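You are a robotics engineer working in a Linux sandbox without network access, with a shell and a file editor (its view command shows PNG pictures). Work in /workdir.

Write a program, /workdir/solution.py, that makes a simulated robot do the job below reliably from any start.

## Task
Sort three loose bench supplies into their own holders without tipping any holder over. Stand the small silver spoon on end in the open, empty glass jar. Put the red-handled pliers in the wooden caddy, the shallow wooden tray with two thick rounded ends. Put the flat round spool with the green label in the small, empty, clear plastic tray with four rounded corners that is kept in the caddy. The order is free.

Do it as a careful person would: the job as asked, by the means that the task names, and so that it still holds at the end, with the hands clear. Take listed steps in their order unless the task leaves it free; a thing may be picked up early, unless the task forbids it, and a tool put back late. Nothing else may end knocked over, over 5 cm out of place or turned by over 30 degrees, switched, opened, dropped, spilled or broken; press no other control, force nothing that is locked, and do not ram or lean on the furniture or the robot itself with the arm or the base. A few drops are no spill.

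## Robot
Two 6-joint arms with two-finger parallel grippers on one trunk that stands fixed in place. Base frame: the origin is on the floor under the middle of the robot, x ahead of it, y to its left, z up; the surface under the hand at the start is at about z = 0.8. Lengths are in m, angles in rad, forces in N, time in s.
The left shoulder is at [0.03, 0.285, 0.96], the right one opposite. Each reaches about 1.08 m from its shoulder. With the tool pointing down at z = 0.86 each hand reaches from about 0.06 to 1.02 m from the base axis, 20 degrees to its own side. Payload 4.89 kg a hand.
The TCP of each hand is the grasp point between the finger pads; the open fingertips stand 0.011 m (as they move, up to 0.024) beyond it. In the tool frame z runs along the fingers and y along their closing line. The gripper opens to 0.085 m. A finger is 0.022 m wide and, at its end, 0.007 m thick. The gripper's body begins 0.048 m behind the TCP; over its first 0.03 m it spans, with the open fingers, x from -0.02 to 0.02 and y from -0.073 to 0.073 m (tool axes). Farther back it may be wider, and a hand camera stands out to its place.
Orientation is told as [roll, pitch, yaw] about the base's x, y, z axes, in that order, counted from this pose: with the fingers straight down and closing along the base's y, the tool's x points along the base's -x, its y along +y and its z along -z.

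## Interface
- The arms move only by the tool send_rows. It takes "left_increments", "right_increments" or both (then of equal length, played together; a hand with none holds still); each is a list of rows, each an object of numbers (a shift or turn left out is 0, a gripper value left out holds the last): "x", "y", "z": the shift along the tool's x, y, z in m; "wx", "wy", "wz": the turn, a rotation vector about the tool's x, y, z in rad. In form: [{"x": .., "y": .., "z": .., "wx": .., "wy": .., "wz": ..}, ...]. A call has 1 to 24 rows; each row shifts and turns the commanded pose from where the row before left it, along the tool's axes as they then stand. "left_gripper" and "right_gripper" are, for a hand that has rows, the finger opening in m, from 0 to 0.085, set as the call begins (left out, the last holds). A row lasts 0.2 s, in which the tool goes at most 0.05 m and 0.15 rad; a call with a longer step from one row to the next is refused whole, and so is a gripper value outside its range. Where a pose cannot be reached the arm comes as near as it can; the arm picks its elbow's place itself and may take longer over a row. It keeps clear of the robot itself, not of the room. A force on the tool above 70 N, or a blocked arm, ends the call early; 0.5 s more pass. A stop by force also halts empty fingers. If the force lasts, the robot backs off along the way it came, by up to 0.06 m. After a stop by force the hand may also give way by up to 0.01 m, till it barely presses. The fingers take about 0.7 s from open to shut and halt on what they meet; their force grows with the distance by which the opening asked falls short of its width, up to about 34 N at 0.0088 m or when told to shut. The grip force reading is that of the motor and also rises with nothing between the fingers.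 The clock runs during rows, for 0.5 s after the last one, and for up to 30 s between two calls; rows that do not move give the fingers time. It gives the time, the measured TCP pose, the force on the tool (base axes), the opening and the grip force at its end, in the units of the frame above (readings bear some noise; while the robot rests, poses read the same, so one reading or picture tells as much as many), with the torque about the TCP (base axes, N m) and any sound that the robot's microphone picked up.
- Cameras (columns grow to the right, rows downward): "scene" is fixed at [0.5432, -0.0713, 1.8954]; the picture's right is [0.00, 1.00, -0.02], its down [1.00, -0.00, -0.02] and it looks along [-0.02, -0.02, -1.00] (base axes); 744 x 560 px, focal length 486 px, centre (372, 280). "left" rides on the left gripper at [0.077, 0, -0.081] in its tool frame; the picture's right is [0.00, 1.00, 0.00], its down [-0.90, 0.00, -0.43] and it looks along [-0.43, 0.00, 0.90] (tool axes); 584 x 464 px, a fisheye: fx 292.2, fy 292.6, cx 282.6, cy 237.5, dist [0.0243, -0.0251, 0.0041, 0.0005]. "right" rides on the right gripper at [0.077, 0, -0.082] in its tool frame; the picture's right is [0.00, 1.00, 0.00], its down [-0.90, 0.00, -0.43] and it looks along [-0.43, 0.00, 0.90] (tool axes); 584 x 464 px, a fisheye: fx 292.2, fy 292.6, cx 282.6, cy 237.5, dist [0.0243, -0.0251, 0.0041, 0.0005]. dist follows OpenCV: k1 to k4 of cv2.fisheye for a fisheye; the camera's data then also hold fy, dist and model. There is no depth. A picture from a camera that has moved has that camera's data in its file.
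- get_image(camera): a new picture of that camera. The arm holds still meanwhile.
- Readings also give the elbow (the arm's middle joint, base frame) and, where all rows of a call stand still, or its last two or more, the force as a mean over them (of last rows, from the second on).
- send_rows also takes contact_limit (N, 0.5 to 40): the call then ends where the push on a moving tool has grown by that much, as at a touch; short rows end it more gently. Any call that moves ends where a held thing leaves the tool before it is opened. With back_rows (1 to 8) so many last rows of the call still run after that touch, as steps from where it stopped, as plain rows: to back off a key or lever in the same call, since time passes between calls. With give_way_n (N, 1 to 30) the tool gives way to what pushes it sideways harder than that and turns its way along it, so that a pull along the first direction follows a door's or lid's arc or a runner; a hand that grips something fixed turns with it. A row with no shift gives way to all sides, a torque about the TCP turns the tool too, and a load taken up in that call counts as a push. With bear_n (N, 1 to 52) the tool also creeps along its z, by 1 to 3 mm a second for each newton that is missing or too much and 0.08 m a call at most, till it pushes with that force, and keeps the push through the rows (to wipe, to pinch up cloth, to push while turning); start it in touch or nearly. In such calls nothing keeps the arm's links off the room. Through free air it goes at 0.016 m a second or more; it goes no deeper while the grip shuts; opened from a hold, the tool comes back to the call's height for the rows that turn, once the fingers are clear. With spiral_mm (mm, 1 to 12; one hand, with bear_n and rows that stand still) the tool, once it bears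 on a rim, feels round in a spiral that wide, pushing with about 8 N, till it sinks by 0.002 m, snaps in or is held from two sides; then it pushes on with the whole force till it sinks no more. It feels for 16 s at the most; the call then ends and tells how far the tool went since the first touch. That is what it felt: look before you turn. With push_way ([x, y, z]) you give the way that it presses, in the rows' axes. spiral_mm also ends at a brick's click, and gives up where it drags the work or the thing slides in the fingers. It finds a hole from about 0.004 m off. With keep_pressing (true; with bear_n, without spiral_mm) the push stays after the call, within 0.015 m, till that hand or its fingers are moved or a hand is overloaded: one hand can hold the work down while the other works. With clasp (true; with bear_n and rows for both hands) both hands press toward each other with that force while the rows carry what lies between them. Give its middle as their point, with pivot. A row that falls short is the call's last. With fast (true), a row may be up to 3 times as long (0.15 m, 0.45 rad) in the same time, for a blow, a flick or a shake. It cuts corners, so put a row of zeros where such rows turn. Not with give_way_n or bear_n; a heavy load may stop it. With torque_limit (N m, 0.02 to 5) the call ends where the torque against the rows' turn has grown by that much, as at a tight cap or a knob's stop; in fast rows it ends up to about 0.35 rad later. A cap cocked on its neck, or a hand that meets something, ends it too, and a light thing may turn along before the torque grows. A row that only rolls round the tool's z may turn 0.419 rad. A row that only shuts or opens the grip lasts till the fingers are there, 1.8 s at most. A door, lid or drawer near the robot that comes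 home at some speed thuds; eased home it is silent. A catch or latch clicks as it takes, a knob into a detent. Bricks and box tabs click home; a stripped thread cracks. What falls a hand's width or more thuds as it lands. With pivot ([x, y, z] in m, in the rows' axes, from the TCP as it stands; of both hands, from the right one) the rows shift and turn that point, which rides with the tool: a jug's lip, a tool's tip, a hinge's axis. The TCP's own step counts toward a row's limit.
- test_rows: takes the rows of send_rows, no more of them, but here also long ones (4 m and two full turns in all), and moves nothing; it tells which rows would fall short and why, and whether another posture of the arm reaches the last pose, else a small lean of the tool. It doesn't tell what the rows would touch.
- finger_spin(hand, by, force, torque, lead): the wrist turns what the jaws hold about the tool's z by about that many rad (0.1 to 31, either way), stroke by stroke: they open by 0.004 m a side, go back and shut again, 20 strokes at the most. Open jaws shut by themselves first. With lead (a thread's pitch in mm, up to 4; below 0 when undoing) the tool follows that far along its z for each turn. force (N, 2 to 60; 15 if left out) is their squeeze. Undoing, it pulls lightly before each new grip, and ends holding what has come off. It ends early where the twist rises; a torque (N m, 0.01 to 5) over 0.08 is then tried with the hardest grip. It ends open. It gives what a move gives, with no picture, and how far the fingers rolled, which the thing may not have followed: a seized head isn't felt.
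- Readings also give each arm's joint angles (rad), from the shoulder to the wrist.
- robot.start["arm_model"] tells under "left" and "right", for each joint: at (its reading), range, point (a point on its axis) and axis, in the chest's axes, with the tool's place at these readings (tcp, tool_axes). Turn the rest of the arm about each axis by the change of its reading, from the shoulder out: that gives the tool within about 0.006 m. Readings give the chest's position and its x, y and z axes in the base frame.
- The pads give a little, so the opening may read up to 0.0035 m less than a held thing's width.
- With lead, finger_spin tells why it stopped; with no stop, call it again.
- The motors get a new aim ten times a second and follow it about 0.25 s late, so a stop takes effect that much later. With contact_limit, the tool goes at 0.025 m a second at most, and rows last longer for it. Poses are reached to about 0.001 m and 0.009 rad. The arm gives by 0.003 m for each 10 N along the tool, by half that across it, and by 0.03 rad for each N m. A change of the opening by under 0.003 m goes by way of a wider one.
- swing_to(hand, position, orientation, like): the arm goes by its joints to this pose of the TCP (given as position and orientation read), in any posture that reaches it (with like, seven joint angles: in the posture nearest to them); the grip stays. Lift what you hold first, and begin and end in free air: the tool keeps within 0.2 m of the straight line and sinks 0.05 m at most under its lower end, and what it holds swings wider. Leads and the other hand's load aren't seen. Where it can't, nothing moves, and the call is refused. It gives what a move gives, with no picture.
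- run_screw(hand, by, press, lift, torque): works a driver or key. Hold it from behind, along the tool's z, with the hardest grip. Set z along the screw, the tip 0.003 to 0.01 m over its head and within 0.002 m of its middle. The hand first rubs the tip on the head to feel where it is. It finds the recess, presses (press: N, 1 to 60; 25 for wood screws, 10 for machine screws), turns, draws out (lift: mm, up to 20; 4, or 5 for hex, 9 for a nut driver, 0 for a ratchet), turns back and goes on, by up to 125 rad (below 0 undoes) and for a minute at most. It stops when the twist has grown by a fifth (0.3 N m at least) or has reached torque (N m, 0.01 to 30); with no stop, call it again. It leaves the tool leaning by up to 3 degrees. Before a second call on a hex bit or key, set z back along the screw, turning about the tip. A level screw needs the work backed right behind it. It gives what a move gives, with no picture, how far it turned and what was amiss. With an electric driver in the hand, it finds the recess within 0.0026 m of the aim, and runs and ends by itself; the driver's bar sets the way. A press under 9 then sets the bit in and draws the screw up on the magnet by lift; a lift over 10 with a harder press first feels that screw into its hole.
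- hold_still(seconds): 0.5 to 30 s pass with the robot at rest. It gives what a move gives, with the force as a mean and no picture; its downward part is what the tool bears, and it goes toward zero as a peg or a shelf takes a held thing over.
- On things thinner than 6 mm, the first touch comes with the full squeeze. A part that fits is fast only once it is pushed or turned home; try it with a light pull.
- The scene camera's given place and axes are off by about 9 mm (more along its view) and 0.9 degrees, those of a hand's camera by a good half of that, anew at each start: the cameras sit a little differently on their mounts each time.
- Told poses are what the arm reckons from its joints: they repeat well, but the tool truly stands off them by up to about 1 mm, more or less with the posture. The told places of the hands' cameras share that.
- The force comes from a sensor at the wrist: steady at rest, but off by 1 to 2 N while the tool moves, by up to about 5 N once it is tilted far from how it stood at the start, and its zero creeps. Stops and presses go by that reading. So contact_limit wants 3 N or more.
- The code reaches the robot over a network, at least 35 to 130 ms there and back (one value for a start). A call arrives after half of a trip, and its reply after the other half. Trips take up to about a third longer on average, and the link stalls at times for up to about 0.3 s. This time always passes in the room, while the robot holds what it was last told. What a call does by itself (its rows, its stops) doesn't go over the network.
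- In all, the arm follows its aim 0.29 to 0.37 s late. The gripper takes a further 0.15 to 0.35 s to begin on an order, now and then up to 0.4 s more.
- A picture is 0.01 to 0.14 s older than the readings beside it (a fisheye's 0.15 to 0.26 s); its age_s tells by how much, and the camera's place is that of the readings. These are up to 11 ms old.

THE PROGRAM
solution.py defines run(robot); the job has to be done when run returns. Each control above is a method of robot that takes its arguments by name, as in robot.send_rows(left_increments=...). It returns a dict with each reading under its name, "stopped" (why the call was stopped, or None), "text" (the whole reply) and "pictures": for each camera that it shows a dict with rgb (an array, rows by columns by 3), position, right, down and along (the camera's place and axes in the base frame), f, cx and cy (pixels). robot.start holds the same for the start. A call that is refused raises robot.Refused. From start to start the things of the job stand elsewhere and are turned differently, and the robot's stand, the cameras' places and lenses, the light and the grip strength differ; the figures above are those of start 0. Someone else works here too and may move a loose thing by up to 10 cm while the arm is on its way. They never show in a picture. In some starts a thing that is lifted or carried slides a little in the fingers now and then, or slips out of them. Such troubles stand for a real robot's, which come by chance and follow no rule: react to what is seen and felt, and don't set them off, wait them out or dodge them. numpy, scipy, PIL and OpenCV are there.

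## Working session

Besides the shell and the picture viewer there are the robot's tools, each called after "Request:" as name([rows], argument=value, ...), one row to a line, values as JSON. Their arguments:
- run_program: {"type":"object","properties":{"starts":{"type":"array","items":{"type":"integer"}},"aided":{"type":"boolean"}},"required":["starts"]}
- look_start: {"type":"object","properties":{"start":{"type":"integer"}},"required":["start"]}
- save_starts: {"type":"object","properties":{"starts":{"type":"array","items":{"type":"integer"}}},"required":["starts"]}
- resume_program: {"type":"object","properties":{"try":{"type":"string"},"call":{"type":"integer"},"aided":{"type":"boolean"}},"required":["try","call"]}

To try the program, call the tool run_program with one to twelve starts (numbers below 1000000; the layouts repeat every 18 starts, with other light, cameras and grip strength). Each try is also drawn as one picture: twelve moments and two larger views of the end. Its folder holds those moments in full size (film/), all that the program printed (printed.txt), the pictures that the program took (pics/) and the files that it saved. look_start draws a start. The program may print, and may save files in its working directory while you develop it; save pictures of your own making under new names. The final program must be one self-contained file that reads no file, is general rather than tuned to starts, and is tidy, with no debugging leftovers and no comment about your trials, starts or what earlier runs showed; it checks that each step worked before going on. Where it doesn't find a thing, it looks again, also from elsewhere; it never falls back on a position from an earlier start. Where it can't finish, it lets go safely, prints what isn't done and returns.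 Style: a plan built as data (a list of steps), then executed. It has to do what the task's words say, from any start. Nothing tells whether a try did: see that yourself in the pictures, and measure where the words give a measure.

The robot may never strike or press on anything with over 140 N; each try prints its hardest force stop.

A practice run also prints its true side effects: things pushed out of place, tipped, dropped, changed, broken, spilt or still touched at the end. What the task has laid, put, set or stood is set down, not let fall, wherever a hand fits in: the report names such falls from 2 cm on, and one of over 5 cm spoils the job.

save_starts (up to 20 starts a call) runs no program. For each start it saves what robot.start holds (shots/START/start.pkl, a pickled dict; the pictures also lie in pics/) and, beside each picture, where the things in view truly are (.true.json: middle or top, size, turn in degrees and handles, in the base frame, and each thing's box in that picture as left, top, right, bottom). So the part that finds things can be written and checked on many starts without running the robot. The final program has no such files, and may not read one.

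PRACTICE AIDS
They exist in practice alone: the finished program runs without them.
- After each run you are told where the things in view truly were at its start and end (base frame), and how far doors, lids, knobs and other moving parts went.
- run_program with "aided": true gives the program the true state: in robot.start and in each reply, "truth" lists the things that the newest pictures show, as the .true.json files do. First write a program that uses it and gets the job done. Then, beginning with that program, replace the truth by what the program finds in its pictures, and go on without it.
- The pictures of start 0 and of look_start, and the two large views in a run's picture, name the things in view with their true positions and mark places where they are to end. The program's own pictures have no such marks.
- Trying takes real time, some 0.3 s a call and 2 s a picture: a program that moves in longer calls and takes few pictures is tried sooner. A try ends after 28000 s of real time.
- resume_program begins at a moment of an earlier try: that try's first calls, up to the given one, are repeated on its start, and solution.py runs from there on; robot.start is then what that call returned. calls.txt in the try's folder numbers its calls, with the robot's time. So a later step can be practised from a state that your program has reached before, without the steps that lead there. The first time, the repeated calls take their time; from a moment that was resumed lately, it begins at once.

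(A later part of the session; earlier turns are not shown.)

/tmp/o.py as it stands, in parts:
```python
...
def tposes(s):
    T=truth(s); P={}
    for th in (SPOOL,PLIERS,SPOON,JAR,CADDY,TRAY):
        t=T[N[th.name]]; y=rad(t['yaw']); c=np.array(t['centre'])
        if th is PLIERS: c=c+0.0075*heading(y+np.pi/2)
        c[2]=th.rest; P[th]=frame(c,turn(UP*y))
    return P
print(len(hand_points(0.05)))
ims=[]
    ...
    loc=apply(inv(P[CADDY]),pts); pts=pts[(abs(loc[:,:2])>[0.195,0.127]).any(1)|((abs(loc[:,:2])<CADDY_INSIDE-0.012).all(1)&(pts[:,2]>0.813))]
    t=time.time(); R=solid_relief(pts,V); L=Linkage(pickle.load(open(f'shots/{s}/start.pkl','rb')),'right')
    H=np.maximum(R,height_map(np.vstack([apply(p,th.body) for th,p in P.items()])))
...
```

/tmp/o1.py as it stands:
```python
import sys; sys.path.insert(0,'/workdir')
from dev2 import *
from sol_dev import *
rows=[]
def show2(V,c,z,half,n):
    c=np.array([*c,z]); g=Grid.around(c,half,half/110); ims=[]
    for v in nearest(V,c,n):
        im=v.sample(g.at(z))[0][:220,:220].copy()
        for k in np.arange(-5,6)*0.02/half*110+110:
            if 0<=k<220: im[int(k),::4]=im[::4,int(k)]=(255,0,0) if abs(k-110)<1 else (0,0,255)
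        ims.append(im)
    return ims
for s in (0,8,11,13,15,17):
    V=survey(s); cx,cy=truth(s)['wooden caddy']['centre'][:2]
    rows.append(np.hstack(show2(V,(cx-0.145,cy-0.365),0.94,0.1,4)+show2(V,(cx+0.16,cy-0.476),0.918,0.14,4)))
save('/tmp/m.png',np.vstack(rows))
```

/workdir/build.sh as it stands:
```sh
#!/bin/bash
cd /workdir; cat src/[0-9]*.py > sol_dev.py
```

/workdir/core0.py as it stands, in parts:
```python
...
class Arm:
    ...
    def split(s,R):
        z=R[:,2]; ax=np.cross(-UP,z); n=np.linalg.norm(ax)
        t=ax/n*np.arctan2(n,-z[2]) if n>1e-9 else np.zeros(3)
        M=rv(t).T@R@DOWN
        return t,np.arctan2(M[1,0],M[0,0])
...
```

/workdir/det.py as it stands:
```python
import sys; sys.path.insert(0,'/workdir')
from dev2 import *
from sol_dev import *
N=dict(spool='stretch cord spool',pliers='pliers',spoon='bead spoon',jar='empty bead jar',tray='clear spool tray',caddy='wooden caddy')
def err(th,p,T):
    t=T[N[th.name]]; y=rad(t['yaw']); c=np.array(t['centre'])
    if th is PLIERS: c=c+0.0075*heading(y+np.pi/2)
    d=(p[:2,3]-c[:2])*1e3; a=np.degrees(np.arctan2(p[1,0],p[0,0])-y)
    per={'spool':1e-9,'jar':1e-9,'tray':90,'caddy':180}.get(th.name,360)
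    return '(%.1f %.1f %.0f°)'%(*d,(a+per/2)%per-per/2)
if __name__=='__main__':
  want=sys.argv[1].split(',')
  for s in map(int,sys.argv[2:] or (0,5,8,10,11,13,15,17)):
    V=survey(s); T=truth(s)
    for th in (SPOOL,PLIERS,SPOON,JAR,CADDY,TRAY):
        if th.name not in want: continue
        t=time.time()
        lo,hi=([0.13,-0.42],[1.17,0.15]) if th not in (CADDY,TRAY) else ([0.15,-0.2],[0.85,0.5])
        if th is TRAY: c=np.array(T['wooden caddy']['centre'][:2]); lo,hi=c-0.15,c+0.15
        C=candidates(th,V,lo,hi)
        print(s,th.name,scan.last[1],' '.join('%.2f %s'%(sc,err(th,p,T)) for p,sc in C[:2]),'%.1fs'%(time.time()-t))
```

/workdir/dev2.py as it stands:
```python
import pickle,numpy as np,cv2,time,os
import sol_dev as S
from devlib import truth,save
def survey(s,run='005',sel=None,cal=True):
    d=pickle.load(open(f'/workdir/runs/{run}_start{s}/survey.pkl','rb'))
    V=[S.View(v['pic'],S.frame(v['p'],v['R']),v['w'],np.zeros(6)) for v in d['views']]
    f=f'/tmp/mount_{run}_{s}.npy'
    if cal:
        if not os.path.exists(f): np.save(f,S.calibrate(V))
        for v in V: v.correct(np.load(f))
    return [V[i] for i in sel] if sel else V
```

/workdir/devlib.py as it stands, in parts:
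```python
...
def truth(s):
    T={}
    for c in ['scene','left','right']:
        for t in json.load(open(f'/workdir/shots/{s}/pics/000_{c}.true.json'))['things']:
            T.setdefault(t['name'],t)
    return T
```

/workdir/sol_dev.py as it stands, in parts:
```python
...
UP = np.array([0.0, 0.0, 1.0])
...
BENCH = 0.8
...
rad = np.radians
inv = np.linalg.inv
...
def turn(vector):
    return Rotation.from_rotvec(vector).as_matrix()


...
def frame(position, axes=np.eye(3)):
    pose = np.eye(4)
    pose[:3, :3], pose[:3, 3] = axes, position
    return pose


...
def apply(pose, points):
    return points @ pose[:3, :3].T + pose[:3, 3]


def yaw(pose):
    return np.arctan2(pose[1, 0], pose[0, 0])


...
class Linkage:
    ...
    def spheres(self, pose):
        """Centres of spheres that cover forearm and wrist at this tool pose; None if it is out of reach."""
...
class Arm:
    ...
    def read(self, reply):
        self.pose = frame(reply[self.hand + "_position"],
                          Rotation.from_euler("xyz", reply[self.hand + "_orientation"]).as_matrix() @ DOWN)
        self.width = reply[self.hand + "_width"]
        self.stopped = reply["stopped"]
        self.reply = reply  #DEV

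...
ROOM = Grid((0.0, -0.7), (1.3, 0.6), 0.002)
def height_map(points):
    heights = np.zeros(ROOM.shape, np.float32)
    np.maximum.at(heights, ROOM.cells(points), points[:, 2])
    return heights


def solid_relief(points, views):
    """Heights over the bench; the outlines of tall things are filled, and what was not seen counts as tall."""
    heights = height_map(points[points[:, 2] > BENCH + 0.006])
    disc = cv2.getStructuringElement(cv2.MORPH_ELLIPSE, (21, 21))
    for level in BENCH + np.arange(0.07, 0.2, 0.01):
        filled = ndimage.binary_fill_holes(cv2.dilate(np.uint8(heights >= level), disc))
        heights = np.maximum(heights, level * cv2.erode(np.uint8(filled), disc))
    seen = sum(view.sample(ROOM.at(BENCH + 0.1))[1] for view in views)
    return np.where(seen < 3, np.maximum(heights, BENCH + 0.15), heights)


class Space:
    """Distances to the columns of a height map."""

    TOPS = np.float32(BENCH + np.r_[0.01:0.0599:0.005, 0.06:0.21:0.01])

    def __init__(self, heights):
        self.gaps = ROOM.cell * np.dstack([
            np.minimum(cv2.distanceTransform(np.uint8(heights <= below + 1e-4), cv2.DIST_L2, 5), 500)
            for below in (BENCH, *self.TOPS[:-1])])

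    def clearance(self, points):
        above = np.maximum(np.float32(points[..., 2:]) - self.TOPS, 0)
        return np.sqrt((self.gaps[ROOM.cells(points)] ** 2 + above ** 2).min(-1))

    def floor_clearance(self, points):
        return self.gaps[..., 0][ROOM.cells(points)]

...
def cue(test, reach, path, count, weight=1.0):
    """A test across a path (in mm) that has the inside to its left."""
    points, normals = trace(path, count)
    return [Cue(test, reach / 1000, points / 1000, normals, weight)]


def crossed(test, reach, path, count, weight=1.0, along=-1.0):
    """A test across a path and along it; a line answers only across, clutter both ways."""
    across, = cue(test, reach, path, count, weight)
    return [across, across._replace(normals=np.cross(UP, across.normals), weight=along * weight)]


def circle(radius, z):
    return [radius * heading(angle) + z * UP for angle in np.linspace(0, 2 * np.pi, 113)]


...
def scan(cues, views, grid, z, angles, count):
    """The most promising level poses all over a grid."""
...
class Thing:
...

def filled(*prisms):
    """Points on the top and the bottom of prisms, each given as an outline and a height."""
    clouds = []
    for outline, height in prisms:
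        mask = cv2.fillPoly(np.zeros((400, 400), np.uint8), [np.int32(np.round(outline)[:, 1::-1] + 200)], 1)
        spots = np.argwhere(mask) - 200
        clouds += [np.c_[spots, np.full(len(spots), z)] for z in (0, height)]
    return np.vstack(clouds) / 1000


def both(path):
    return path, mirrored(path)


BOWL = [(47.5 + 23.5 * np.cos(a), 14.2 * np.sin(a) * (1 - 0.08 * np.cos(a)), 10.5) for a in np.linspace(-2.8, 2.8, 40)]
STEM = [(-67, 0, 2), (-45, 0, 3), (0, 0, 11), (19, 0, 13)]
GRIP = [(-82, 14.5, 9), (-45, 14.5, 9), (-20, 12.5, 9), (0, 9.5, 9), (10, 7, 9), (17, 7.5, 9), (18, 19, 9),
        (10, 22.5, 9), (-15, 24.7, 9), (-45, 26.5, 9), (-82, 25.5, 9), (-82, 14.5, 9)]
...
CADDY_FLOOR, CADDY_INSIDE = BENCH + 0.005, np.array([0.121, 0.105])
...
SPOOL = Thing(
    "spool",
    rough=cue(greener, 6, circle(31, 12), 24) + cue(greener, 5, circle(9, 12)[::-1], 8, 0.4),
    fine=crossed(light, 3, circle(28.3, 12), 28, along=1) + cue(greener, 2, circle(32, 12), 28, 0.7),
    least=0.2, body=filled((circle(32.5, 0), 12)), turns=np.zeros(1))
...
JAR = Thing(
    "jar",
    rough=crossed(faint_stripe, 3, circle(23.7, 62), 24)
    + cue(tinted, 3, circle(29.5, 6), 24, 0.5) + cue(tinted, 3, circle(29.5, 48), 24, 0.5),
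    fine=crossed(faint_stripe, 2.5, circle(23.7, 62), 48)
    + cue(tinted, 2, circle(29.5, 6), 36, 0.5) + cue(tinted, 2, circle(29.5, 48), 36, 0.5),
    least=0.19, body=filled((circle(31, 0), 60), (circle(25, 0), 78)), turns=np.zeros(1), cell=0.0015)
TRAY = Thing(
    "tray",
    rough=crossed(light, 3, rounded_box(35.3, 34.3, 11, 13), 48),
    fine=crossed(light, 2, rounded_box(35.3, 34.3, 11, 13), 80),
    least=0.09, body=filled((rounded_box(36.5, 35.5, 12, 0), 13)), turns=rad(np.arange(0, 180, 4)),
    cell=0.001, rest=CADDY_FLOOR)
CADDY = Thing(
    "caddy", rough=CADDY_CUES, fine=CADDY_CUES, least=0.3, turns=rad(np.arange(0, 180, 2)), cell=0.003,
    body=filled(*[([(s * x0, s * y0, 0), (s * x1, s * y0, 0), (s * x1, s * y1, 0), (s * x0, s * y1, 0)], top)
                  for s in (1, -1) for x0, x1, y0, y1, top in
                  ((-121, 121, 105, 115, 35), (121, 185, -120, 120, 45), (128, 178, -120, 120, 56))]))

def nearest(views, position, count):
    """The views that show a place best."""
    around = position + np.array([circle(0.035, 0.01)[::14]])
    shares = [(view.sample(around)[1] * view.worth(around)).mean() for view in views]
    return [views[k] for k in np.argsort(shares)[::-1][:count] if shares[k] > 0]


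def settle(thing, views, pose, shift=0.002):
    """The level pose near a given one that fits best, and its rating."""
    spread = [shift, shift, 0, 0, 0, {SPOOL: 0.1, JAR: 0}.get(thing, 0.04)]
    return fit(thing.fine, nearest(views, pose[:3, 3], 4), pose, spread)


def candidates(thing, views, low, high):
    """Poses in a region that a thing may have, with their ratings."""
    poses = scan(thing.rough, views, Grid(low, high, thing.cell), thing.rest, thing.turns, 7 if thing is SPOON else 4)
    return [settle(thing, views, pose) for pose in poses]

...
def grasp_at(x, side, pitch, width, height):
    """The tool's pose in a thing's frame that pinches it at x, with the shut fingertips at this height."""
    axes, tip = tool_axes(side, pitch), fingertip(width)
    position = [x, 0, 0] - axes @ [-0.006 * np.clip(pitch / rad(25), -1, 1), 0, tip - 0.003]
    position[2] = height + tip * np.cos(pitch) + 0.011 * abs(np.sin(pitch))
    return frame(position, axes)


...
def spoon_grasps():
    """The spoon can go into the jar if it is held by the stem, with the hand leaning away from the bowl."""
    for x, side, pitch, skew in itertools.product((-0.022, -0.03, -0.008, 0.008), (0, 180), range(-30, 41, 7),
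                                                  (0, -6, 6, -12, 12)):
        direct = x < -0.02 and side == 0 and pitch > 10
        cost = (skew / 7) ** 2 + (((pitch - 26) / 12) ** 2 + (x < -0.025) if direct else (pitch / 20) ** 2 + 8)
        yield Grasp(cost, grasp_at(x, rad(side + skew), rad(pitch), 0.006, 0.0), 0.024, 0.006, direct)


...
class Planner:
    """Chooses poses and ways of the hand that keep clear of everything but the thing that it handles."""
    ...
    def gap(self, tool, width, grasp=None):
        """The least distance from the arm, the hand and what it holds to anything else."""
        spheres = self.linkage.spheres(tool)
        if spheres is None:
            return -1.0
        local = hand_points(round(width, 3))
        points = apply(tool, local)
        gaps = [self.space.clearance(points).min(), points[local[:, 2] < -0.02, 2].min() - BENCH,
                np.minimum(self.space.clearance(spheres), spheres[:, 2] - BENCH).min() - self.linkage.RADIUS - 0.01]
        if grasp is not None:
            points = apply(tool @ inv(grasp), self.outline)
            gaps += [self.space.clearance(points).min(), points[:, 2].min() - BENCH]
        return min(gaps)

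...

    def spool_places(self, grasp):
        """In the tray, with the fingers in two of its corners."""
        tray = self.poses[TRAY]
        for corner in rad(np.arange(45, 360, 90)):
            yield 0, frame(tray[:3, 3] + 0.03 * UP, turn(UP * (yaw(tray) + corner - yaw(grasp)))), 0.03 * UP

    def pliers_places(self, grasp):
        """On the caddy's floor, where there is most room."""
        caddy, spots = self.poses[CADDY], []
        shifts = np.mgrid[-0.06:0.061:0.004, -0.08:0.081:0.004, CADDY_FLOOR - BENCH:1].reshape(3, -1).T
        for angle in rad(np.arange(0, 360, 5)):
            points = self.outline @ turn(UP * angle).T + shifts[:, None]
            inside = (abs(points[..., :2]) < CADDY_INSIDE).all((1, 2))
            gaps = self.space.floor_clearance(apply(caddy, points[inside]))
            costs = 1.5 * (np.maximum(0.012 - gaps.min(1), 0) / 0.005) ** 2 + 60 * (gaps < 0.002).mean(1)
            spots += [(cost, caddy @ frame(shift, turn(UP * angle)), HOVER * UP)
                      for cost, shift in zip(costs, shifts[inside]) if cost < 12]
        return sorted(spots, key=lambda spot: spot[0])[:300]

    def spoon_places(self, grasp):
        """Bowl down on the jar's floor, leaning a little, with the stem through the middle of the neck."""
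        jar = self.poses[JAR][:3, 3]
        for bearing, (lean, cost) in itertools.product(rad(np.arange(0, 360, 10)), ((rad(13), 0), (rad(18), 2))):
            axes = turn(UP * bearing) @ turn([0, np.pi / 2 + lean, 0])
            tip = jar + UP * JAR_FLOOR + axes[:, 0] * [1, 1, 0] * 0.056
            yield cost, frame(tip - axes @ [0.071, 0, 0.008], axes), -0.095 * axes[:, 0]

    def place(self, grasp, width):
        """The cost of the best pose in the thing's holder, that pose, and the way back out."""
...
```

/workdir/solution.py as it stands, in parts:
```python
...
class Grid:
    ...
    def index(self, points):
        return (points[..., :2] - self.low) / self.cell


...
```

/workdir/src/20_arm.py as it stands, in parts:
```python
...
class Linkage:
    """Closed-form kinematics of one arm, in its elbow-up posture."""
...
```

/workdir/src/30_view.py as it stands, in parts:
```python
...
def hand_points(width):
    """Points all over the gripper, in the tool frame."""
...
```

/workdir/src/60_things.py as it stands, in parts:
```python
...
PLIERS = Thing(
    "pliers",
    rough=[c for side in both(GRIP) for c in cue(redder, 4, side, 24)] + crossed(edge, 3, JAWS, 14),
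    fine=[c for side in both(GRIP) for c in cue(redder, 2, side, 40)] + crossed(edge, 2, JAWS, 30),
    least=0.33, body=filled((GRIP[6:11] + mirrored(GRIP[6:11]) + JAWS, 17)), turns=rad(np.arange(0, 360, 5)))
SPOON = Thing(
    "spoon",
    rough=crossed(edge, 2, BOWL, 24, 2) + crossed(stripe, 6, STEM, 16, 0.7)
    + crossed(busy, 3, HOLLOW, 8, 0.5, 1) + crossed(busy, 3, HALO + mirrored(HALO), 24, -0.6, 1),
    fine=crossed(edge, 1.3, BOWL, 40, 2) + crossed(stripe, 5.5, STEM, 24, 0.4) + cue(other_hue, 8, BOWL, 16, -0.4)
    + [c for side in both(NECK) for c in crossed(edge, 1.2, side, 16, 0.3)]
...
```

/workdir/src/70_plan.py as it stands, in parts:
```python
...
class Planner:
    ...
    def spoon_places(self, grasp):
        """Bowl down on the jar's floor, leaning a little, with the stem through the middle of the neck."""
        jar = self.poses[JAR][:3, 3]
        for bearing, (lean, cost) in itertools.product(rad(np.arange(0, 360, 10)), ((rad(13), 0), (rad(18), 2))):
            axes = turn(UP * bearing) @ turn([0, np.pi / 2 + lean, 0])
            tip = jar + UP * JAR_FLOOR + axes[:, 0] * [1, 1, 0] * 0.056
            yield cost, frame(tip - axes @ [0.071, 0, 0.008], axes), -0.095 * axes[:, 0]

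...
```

View /tmp/m.png

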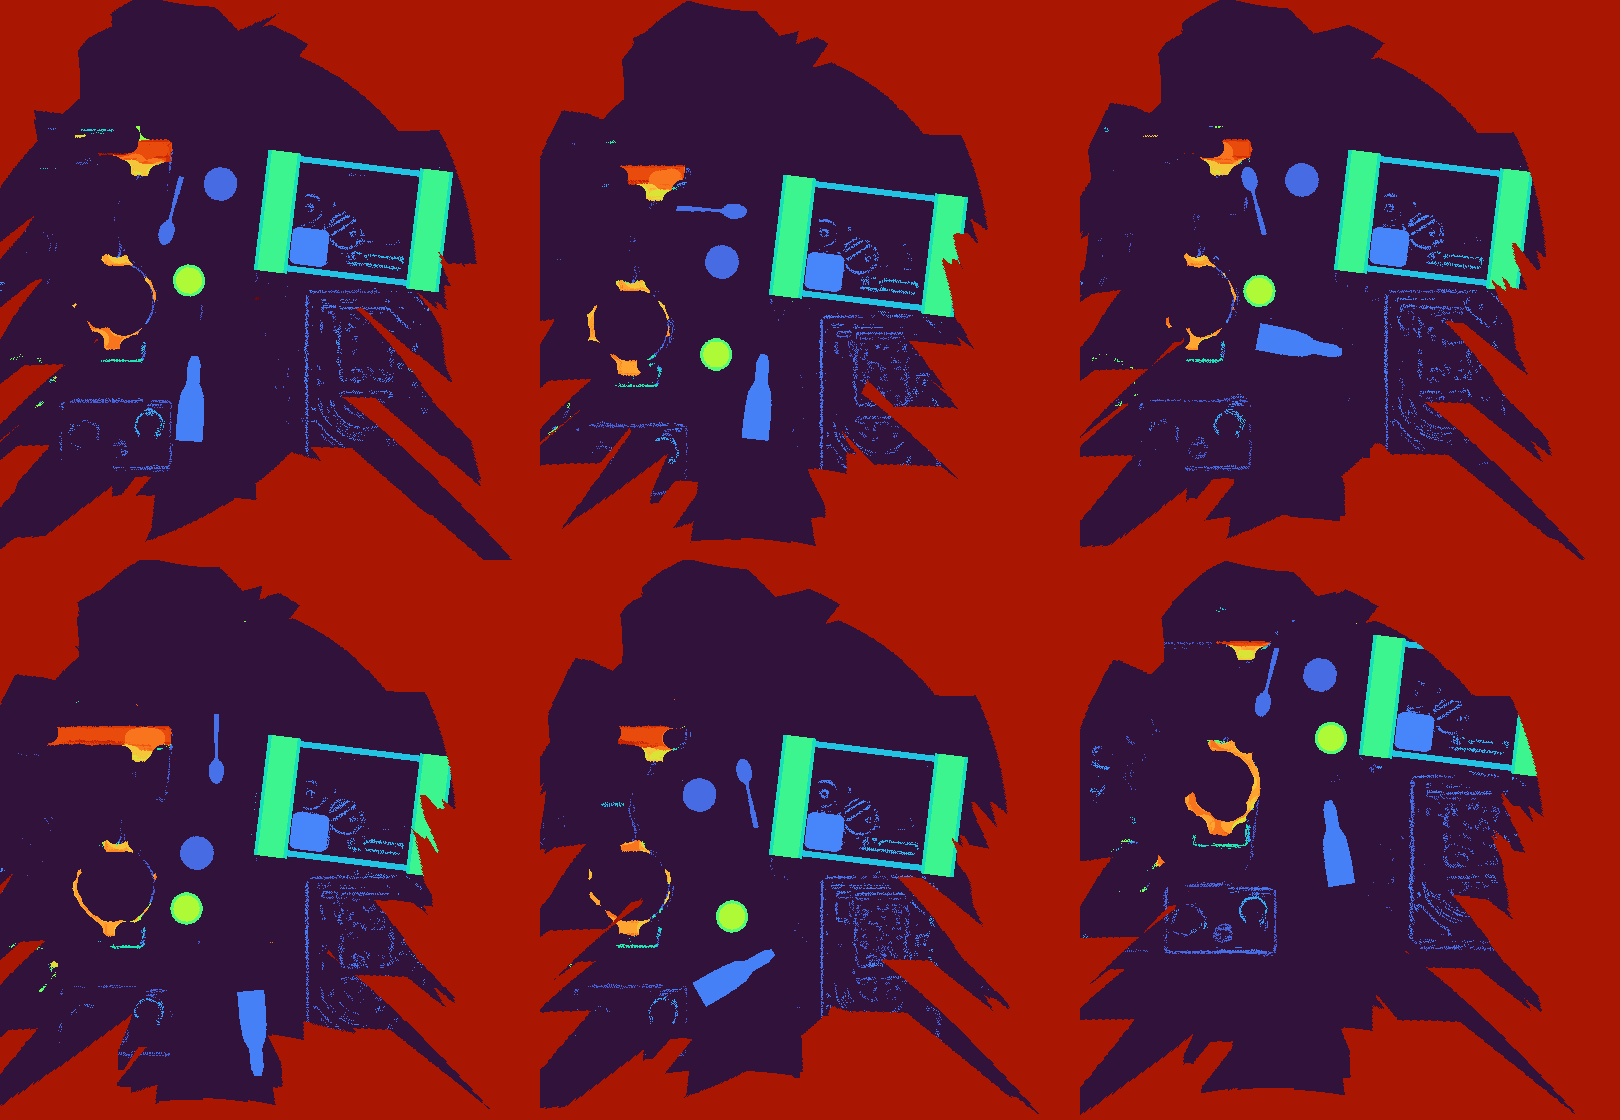

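```bash
cd /workdir && sed -i 's/^    return ims$/    return ims+[np.zeros((220,220,3),np.uint8)]*(n-len(ims))/' /tmp/o1.py && python /tmp/o1.py
```

```text
(no output)
```

View /tmp/m.png

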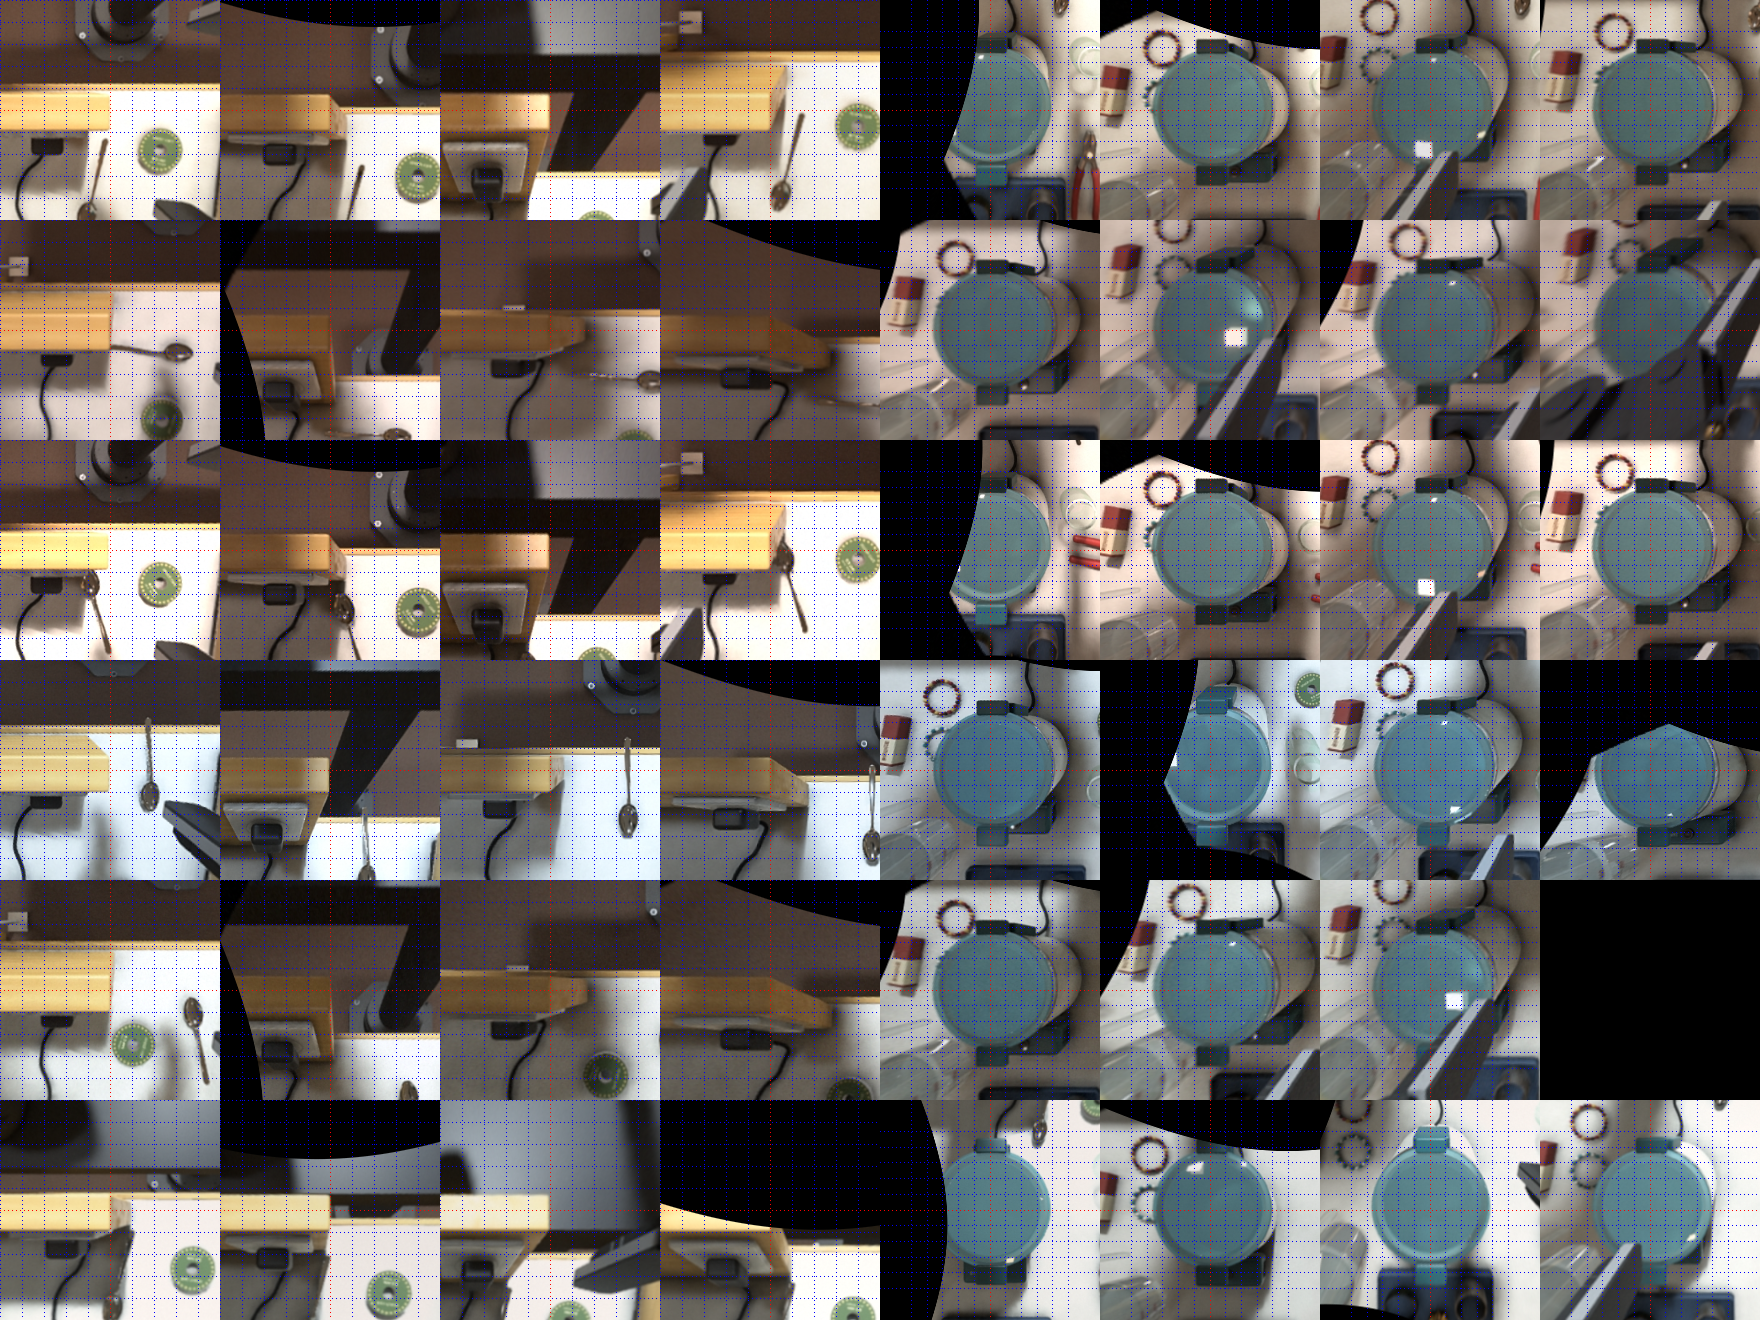

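```bash
cd /workdir && python - <<'E'
p='src/60_things.py'; s=open(p).read()
a=s.index("def filled("); b=s.index("def both(")
s=s[:a]+'''def filled(*prisms):
    """Points on the top and the bottom of prisms, each given as an outline and a height."""
    clouds = []
    for outline, height in prisms:
        corners = np.int32(np.round(outline))[:, :2]
        low = corners.min(0)
        spots = low + np.argwhere(cv2.fillPoly(np.zeros(corners.max(0) - low + 1, np.uint8),
                                               [(corners - low)[:, ::-1]], 1))
        clouds += [np.c_[spots, np.full(len(spots), z)] for z in (0, height)]
    return np.vstack(clouds) / 1000


def box(x0, x1, y0, y1, z=0):
    return [(x0, y0, z), (x1, y0, z), (x1, y1, z), (x0, y1, z)]


'''+s[b:]
s=s.replace("body=filled((circle(31, 0), 60), (circle(25, 0), 78))","body=filled((circle(31, 0), 60), (circle(25, 0) + circle(19, 0), 78))")
a=s.index("    body=filled(*[([(s * x0"); b=s.index("def nearest(")
s=s[:a]+'''    body=filled(*[(box(*side * np.array(extent)), top) for side in (1, -1) for *extent, top in
                  ((-121, 121, 105, 115, 35), (121, 185, -120, 120, 45), (128, 178, -120, 120, 56))]))
BOARD_CUES = (cue(yellower, 4, box(-130, 0, -15.5, 15.5, 140), 40) + cue(yellower, 6, [(0, -12, 140), (0, 12, 140)], 6, 0.5)
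              + crossed(edge, 3, box(-130, 0, -15.5, 15.5, 140), 40) + crossed(edge, 3, [(0, -12, 140), (0, 12, 140)], 6, 0.5))
BOARD = Thing("backboard", rough=BOARD_CUES, fine=BOARD_CUES, least=0.25, turns=rad(np.arange(70, 111, 2)), cell=0.003,
              body=filled((box(-600, 2, -18, 18), 140)))
CLEANER_CUES = cue(redder, 5, circle(74, 118)[::-1], 48)
CLEANER = Thing("cleaner", rough=CLEANER_CUES, fine=CLEANER_CUES, least=0.25, turns=np.zeros(1), cell=0.003,
                body=filled((circle(78, 0), 120)))


'''+s[b:]
s=s.replace("{SPOOL: 0.1, JAR: 0}","{SPOOL: 0.1, JAR: 0, CLEANER: 0}")
open(p,'w').write(s)

p='src/40_map.py'; s=open(p).read()
a=s.index("def solid_relief("); b=s.index("class Space:")
s=s[:a]+'''def solid_relief(points):
    """Heights over the bench, with the gaps between the edges of tall things filled."""
    heights = height_map(points[points[:, 2] > BENCH + 0.006])
    closed = cv2.morphologyEx(heights, cv2.MORPH_CLOSE, cv2.getStructuringElement(cv2.MORPH_ELLIPSE, (21, 21)))
    return np.where(closed > BENCH + 0.03, closed, heights)


'''+s[b:]
open(p,'w').write(s)

p='src/70_plan.py'; s=open(p).read()
a=s.index("    def spool_places("); b=s.index("    def pliers_places(")
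s=s[:a]+'''    def spool_places(self, grasp):
        """Over the tray, with the fingers well off the caddy's walls and the camera toward its middle."""
        caddy, places = inv(self.poses[CADDY]), []
        for angle in rad(np.arange(0, 360, 3)):
            pose = frame(self.poses[TRAY][:3, 3] + 0.055 * UP, turn(UP * (angle - yaw(grasp))))
            fingers = apply(caddy @ pose @ grasp, np.array(box(-0.011, 0.011, -0.044, 0.044)))
            room = (CADDY_INSIDE - abs(fingers[:, :2])).min()
            camera = apply(caddy @ pose @ grasp, np.array([0.077, 0, 0]))
            places.append((500 * max(0, 0.008 - room) + 10 * np.hypot(*camera[:2]), pose, 0.01 * UP))
        return sorted(places, key=lambda place: place[0])

'''+s[b:]
s=s.replace("(-0.022, -0.03, -0.008, 0.008)","(-0.024, -0.031, -0.008, 0.008)")
s=s.replace("np.minimum(self.space.clearance(spheres), spheres[:, 2] - BENCH).min()","np.minimum(self.space.clearance(spheres), spheres[:, 2] - BENCH - 0.08).min()")
open(p,'w').write(s)
E
./build.sh; cat > /tmp/o1.py <<'E'
import sys; sys.path.insert(0,'/workdir')
from dev2 import *
from sol_dev import *
for s in (0,5,8,10,11,13,15,17):
    V=survey(s); c=np.array(truth(s)['wooden caddy']['centre'][:2])
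    for th,ref in ((BOARD,(-0.145,-0.365)),(CLEANER,(0.16,-0.476))):
        t=time.time();C=sorted(candidates(th,V,(0.1,-0.6),(1.0,0.1)),key=lambda c:-c[1])
        print(s,th.name,scan.last[1],[(round(float(r),2),np.round((p[:2,3]-c-ref)*1e3),round(np.degrees(yaw(p)),1).item()) for p,r in C[:2]],round(time.time()-t,1))
E
python /tmp/o1.py
python - <<'E'
s=open('/tmp/o.py').read()
s=s.replace("solid_relief(pts,V)","solid_relief(pts)").replace("    return P\n","    c=P[CADDY][:3,3]; P[BOARD]=frame(c+[-0.143,-0.365,0],turn(UP*np.pi/2)); P[CLEANER]=frame(c+[0.155,-0.476,0])\n    return P\n")
open('/tmp/o.py','w').write(s)
E
python /tmp/o.py 0 5 8 10 11 13 15 17 | grep -v options
```

```text
0 backboard [1.2, 1.2, 1.12, 1.1] [(0.39, array([ 2., -1.]), 89.7), (0.17, array([-174.,  340.]), 89.4)] 1.3
0 cleaner [0.26, 0.08, 0.08, 0.08] [(0.23, array([-3.,  2.]), 0.0), (0.07, array([204.,  62.]), 0.0)] 0.3
5 backboard [1.35, 1.31, 1.16, 0.92] [(0.4, array([ 5., -2.]), 89.7), (0.18, array([-67., 242.]), 89.4)] 1.1
5 cleaner [0.23, 0.08, 0.08, 0.08] [(0.21, array([-7., -0.]), 0.0), (0.06, array([255.,  20.]), 0.0)] 0.3
8 backboard [1.21, 1.17, 1.02, 1.02] [(0.32, array([ 2., -1.]), 89.5), (0.14, array([-217.,  391.]), 88.4)] 1.1
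8 cleaner [0.25, 0.1, 0.1, 0.08] [(0.24, array([-3.,  3.]), 0.0), (0.08, array([35., 46.]), 0.0)] 0.3
10 backboard [1.4, 1.15, 1.08, 1.02] [(0.44, array([ 1., -3.]), 89.9), (0.24, array([-22., 291.]), 90.3)] 1.2
10 cleaner [0.25, 0.08, 0.08, 0.07] [(0.24, array([-6., -0.]), 0.0), (0.06, array([ -75., -230.]), 0.0)] 0.3
11 backboard [1.31, 1.29, 1.21, 1.12] [(0.4, array([ 1., -2.]), 89.8), (0.18, array([-173.,  342.]), 90.2)] 1.2
11 cleaner [0.27, 0.09, 0.08, 0.08] [(0.25, array([-5.,  1.]), 0.0), (0.06, array([216.,  53.]), 0.0)] 0.3
13 backboard [1.11, 0.99, 0.87, 0.81] [(0.37, array([6., 1.]), 88.8), (0.14, array([-220.,  338.]), 89.3)] 1.2
13 cleaner [0.24, 0.09, 0.09, 0.08] [(0.22, array([-2.,  4.]), 0.0), (0.07, array([196.,  52.]), 0.0)] 0.3
15 backboard [1.17, 1.11, 0.99, 0.96] [(0.33, array([ 4., -1.]), 89.2), (0.15, array([-216.,  389.]), 89.4)] 1.2
15 cleaner [0.24, 0.1, 0.09, 0.09] [(0.23, array([-11.,   2.]), 0.0), (0.09, array([-42.,  -5.]), 0.0)] 0.4
17 backboard [1.4, 1.28, 1.05, 1.03] [(0.41, array([ 2., -2.]), 90.1), (0.22, array([-25., 294.]), 91.1)] 1.3
17 cleaner [0.26, 0.09, 0.07, 0.07] [(0.25, array([-6.,  1.]), 0.0), (0.06, array([ 221., -240.]), 0.0)] 0.3
1302
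0 spool cost 0.0 True [ 0.   0.  24.1] [180.   0. 135.] gap 0.0199 place 3.9 ('[573.  38. 860.] [  0.   0. -12.]', np.float32(0.0114)) 0.3s
0 pliers cost 3.2 True [ 1.1  0.2 26.7] [180. -10. -12.] gap 0.0081 place 0.8 ('[24. 52.  5.] [  0.   0. 165.]', np.float32(0.0109)) 3.9s
0 spoon cost 8.0 False [-7.7 -0.  25.3] [180.   2.  -0.] gap 0.0155 place inf False 0.6s
5 spool cost 0.0 True [ 0.   0.  24.1] [180.   0. 135.] gap 0.0207 place 3.9 ('[473. 138. 860.] [  0.   0. -12.]', np.float32(0.0114)) 0.3s
5 pliers cost 1.2 True [ 3.  -0.  26.7] [180.  10.  -0.] gap 0.0138 place 1.2 ('[48. 28.  5.] [  0.   0. -60.]', np.float32(0.01)) 3.0s
5 spoon cost 11.0 False [13.7 -0.6 27.1] [180.  30.  -6.] gap 0.0100 place inf False 0.5s
8 spool cost 0.0 True [ 0.   0.  24.1] [-180.    0. -150.] gap 0.0246 place 3.9 ('[623. -12. 860.] [  0.   0. -87.]', np.float32(0.0114)) 0.2s
8 pliers cost 0.0 True [ 2.   0.  25.2] [180.   0.  -0.] gap 0.0303 place 1.4 ('[28. 52.  5.] [  0.   0. -15.]', np.float32(0.0101)) 2.9s
8 spoon cost 8.0 False [-7.7 -0.  25.3] [180.   2.  -0.] gap 0.0174 place inf False 0.9s
10 spool cost 0.0 True [ 0.   0.  24.1] [180.   0.  90.] gap 0.0120 place 3.9 ('[423.  88. 860.] [ 0.  0. 33.]', np.float32(0.0114)) 0.3s
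10 pliers cost 0.0 True [ 2.   0.  25.2] [180.   0.  -0.] gap 0.0099 place 0.9 ('[48. 28.  5.] [  0.   0. -55.]', np.float32(0.0108)) 5.2s
10 spoon cost 0.0 False [-28.2   0.   27.2] [180. -26.  -0.] gap 0.0179 place inf False 1.3s
11 spool cost 0.0 True [ 0.   0.  24.1] [180.   0. 180.] gap 0.0187 place 3.9 ('[573.  38. 860.] [  0.   0. -57.]', np.float32(0.0114)) 0.4s
11 pliers cost 0.0 True [ 2.   0.  25.2] [180.   0.  -0.] gap 0.0303 place 1.0 ('[24. 52.  5.] [  0.   0. 175.]', np.float32(0.0101)) 3.9s
11 spoon cost 2.1 True [-37.9  -0.7  26.9] [180. -33.   6.] gap 0.0068 place 3.9 ('[ 661.  -226.4  875. ] [-180.   77.  -90.]', np.float32(0.0054)) 0.6s
13 spool cost 0.0 True [ 0.   0.  24.1] [180.   0.  75.] gap 0.0160 place 3.9 ('[623.  38. 860.] [ 0.  0. 48.]', np.float32(0.0114)) 0.2s
13 pliers cost 3.5 True [-2.4 -0.5 27.7] [ 180.   30. -174.] gap 0.0137 place 3.5 ('[36. 32.  5.] [  0.   0. -35.]', np.float32(0.006)) 3.2s
13 spoon cost 0.0 False [-28.2   0.   27.2] [180. -26.  -0.] gap 0.0179 place inf False 0.7s
15 spool cost 0.0 True [ 0.   0.  24.1] [-180.    0.  -90.] gap 0.0184 place 3.9 ('[623. -12. 860.] [   0.    0. -147.]', np.float32(0.0114)) 0.2s
15 pliers cost 0.0 True [ 2.   0.  25.2] [180.   0.  -0.] gap 0.0152 place 1.7 ('[24. 52.  5.] [  0.   0. 175.]', np.float32(0.0085)) 3.6s
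15 spoon cost 9.3 False [11.5 -0.  27.2] [180.  23.  -0.] gap 0.0114 place inf False 0.5s
17 spool cost 0.0 True [ 0.   0.  24.1] [180.   0. -60.] gap 0.0223 place 3.9 ('[423.  88. 860.] [   0.    0. -177.]', np.float32(0.0114)) 0.3s
17 pliers cost 0.0 True [ 2.   0.  25.2] [180.   0.  -0.] gap 0.0302 place 1.2 ('[52. 28.  5.] [  0.   0. -55.]', np.float32(0.01)) 4.0s
17 spoon cost 8.0 False [ 8.3 -0.  25.3] [180.   2.  -0.] gap 0.0188 place inf False 0.5s
```

```bash
cd /workdir && sed -i 's/least=0.25, turns=np.zeros(1), cell=0.003/least=0.14, turns=np.zeros(1), cell=0.003/; s/filled((circle(78, 0), 120))/filled((circle(80, 0), 120))/' src/60_things.py && ./build.sh && cat > /tmp/o1.py <<'E'
import sys; sys.argv=sys.argv[:1]
exec(open('/tmp/o.py').read().split("ims=[]")[0])
s=13; P=tposes(s); L=Linkage(pickle.load(open(f'shots/{s}/start.pkl','rb')),'right'); del P[SPOOL],P[PLIERS]
pl=Planner(L,np.zeros(ROOM.shape,np.float32),P,SPOON)
for x in (-0.024,-0.031):
  for pitch in (12,19,26,33):
    g=grasp_at(x,0,rad(pitch),0.006,0); out=[]
    for c,pose,way in list(pl.spoon_places(g))[::6]:
        t=pose@g; out.append(pl.gap(t,0.012))
    pts=apply(t,hand_points(0.012)); k=pl.space.clearance(pts).argmin()
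    print(x,pitch,np.round(np.array(out)*1e3),np.round(hand_points(0.012)[k]*1e3),np.round((pts[k]-P[JAR][:3,3])*1e3))
E
python /tmp/o1.py
```

```text
1302
-0.024 12 [-1000. -1000. -1000. -1000. -1000.  -167.  -167.  -167. -1000. -1000. -1000. -1000.] [11.  6.  7.] [ 15. -15.  83.]
-0.024 19 [-1000. -1000. -1000. -1000. -1000.  -135.  -136.  -136. -1000. -1000. -1000. -1000.] [11. 17. 19.] [  0. -20.  82.]
-0.024 26 [-1000. -1000. -1000. -1000. -1000.   -99.  -103.  -102. -1000. -1000.    -9. -1000.] [11. 17. 25.] [ -3. -18.  80.]
-0.024 33 [-1000. -1000. -1000. -1000. -1000.   -59.   -68.   -65.   -29.   -29.     0. -1000.] [11. 17. 25.] [ -1. -19.  80.]
-0.031 12 [-1000. -1000. -1000. -1000. -1000.  -160.  -160.  -160. -1000. -1000. -1000. -1000.] [11.  6.  7.] [ 16. -16.  90.]
-0.031 19 [-1000. -1000. -1000. -1000. -1000.  -128.  -129.  -129. -1000. -1000. -1000. -1000.] [11. 17. 25.] [ -3. -18.  88.]
-0.031 26 [-1000. -1000. -1000. -1000. -1000.   -92.   -96.   -95. -1000. -1000. -1000. -1000.] [11. 17. 25.] [ -1. -19.  87.]
-0.031 33 [-1000. -1000. -1000. -1000. -1000.   -52.   -61.   -58.   -23.   -23.     0. -1000.] [11. 17. 25.] [  1. -20.  87.]
```

```bash
cd /workdir && sed -i 's|turn(\[0, np.pi / 2 + lean, 0\])|turn([0, np.pi / 2 - lean, 0])|' src/70_plan.py && ./build.sh && python /tmp/o1.py && python /tmp/o.py 0 5 8 10 11 13 15 17 | grep spoon
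```

```text
1302
-0.024 12 [-1000. -1000. -1000.     2. -1000.   -30.   -41.   -37.   -15.   -15.     0. -1000.] [11. 17. 25.] [-16. -10.  82.]
-0.024 19 [-1000. -1000. -1000.     2.     1.     1.    -7.    -1.     0.     0.     0. -1000.] [11. 17. 25.] [-14. -12.  81.]
-0.024 26 [-1000. -1000. -1000.     2.     2.     2.     1.     0.     0.     0.     0. -1000.] [11. 17. 25.] [-11. -13.  81.]
-0.024 33 [-1000. -1000. -1000.     3.     2.     3.     2.     0.     0.     0.     0. -1000.] [11. 17. 25.] [-10. -14.  82.]
-0.031 12 [-1000. -1000. -1000.     9. -1000.   -23.   -34.   -30.    -8.    -8.     0. -1000.] [11. 17. 25.] [-18.  -9.  89.]
-0.031 19 [-1000. -1000. -1000.     8.     8.     8.     0.     0.     0.     0.     0. -1000.] [11. 17. 25.] [-15. -11.  88.]
-0.031 26 [-1000. -1000. -1000.     8.     8.     8.     8.     0.     0.     0.     0. -1000.] [ 11. -17.  25.] [ 4. 17. 88.]
-0.031 33 [-1000. -1000. -1000.     9.     9.     9.     9.     0.     0.     0.     5. -1000.] [11. 17. 25.] [-11. -13.  89.]
0 spoon cost 8.0 False [-7.7 -0.  25.3] [180.   2.  -0.] gap 0.0155 place inf False 0.6s
5 spoon cost 11.0 False [13.7 -0.6 27.1] [180.  30.  -6.] gap 0.0100 place inf False 0.7s
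8 spoon cost 8.0 False [-7.7 -0.  25.3] [180.   2.  -0.] gap 0.0174 place inf False 0.6s
10 spoon cost 1.0 True [-35.2   0.   27.2] [180. -26.  -0.] gap 0.0179 place 2.1 ('[ 624.  -165.9  871.4] [  0.  77. 170.]', np.float32(0.0078)) 2.0s
11 spoon cost 3.1 True [-32.7  -0.2  26.7] [180. -12.   6.] gap 0.0088 place 2.5 ('[ 659.1 -233.   871.4] [-0. 77. 80.]', np.float32(0.0074)) 0.7s
13 spoon cost 1.0 True [-35.2   0.   27.2] [180. -26.  -0.] gap 0.0179 place 2.1 ('[ 784.6 -215.2  871.4] [ -0.  77. 140.]', np.float32(0.0078)) 1.3s
15 spoon cost 9.3 False [11.5 -0.  27.2] [180.  23.  -0.] gap 0.0114 place inf False 0.5s
17 spoon cost 8.0 False [ 8.3 -0.  25.3] [180.   2.  -0.] gap 0.0188 place inf False 0.7s
```

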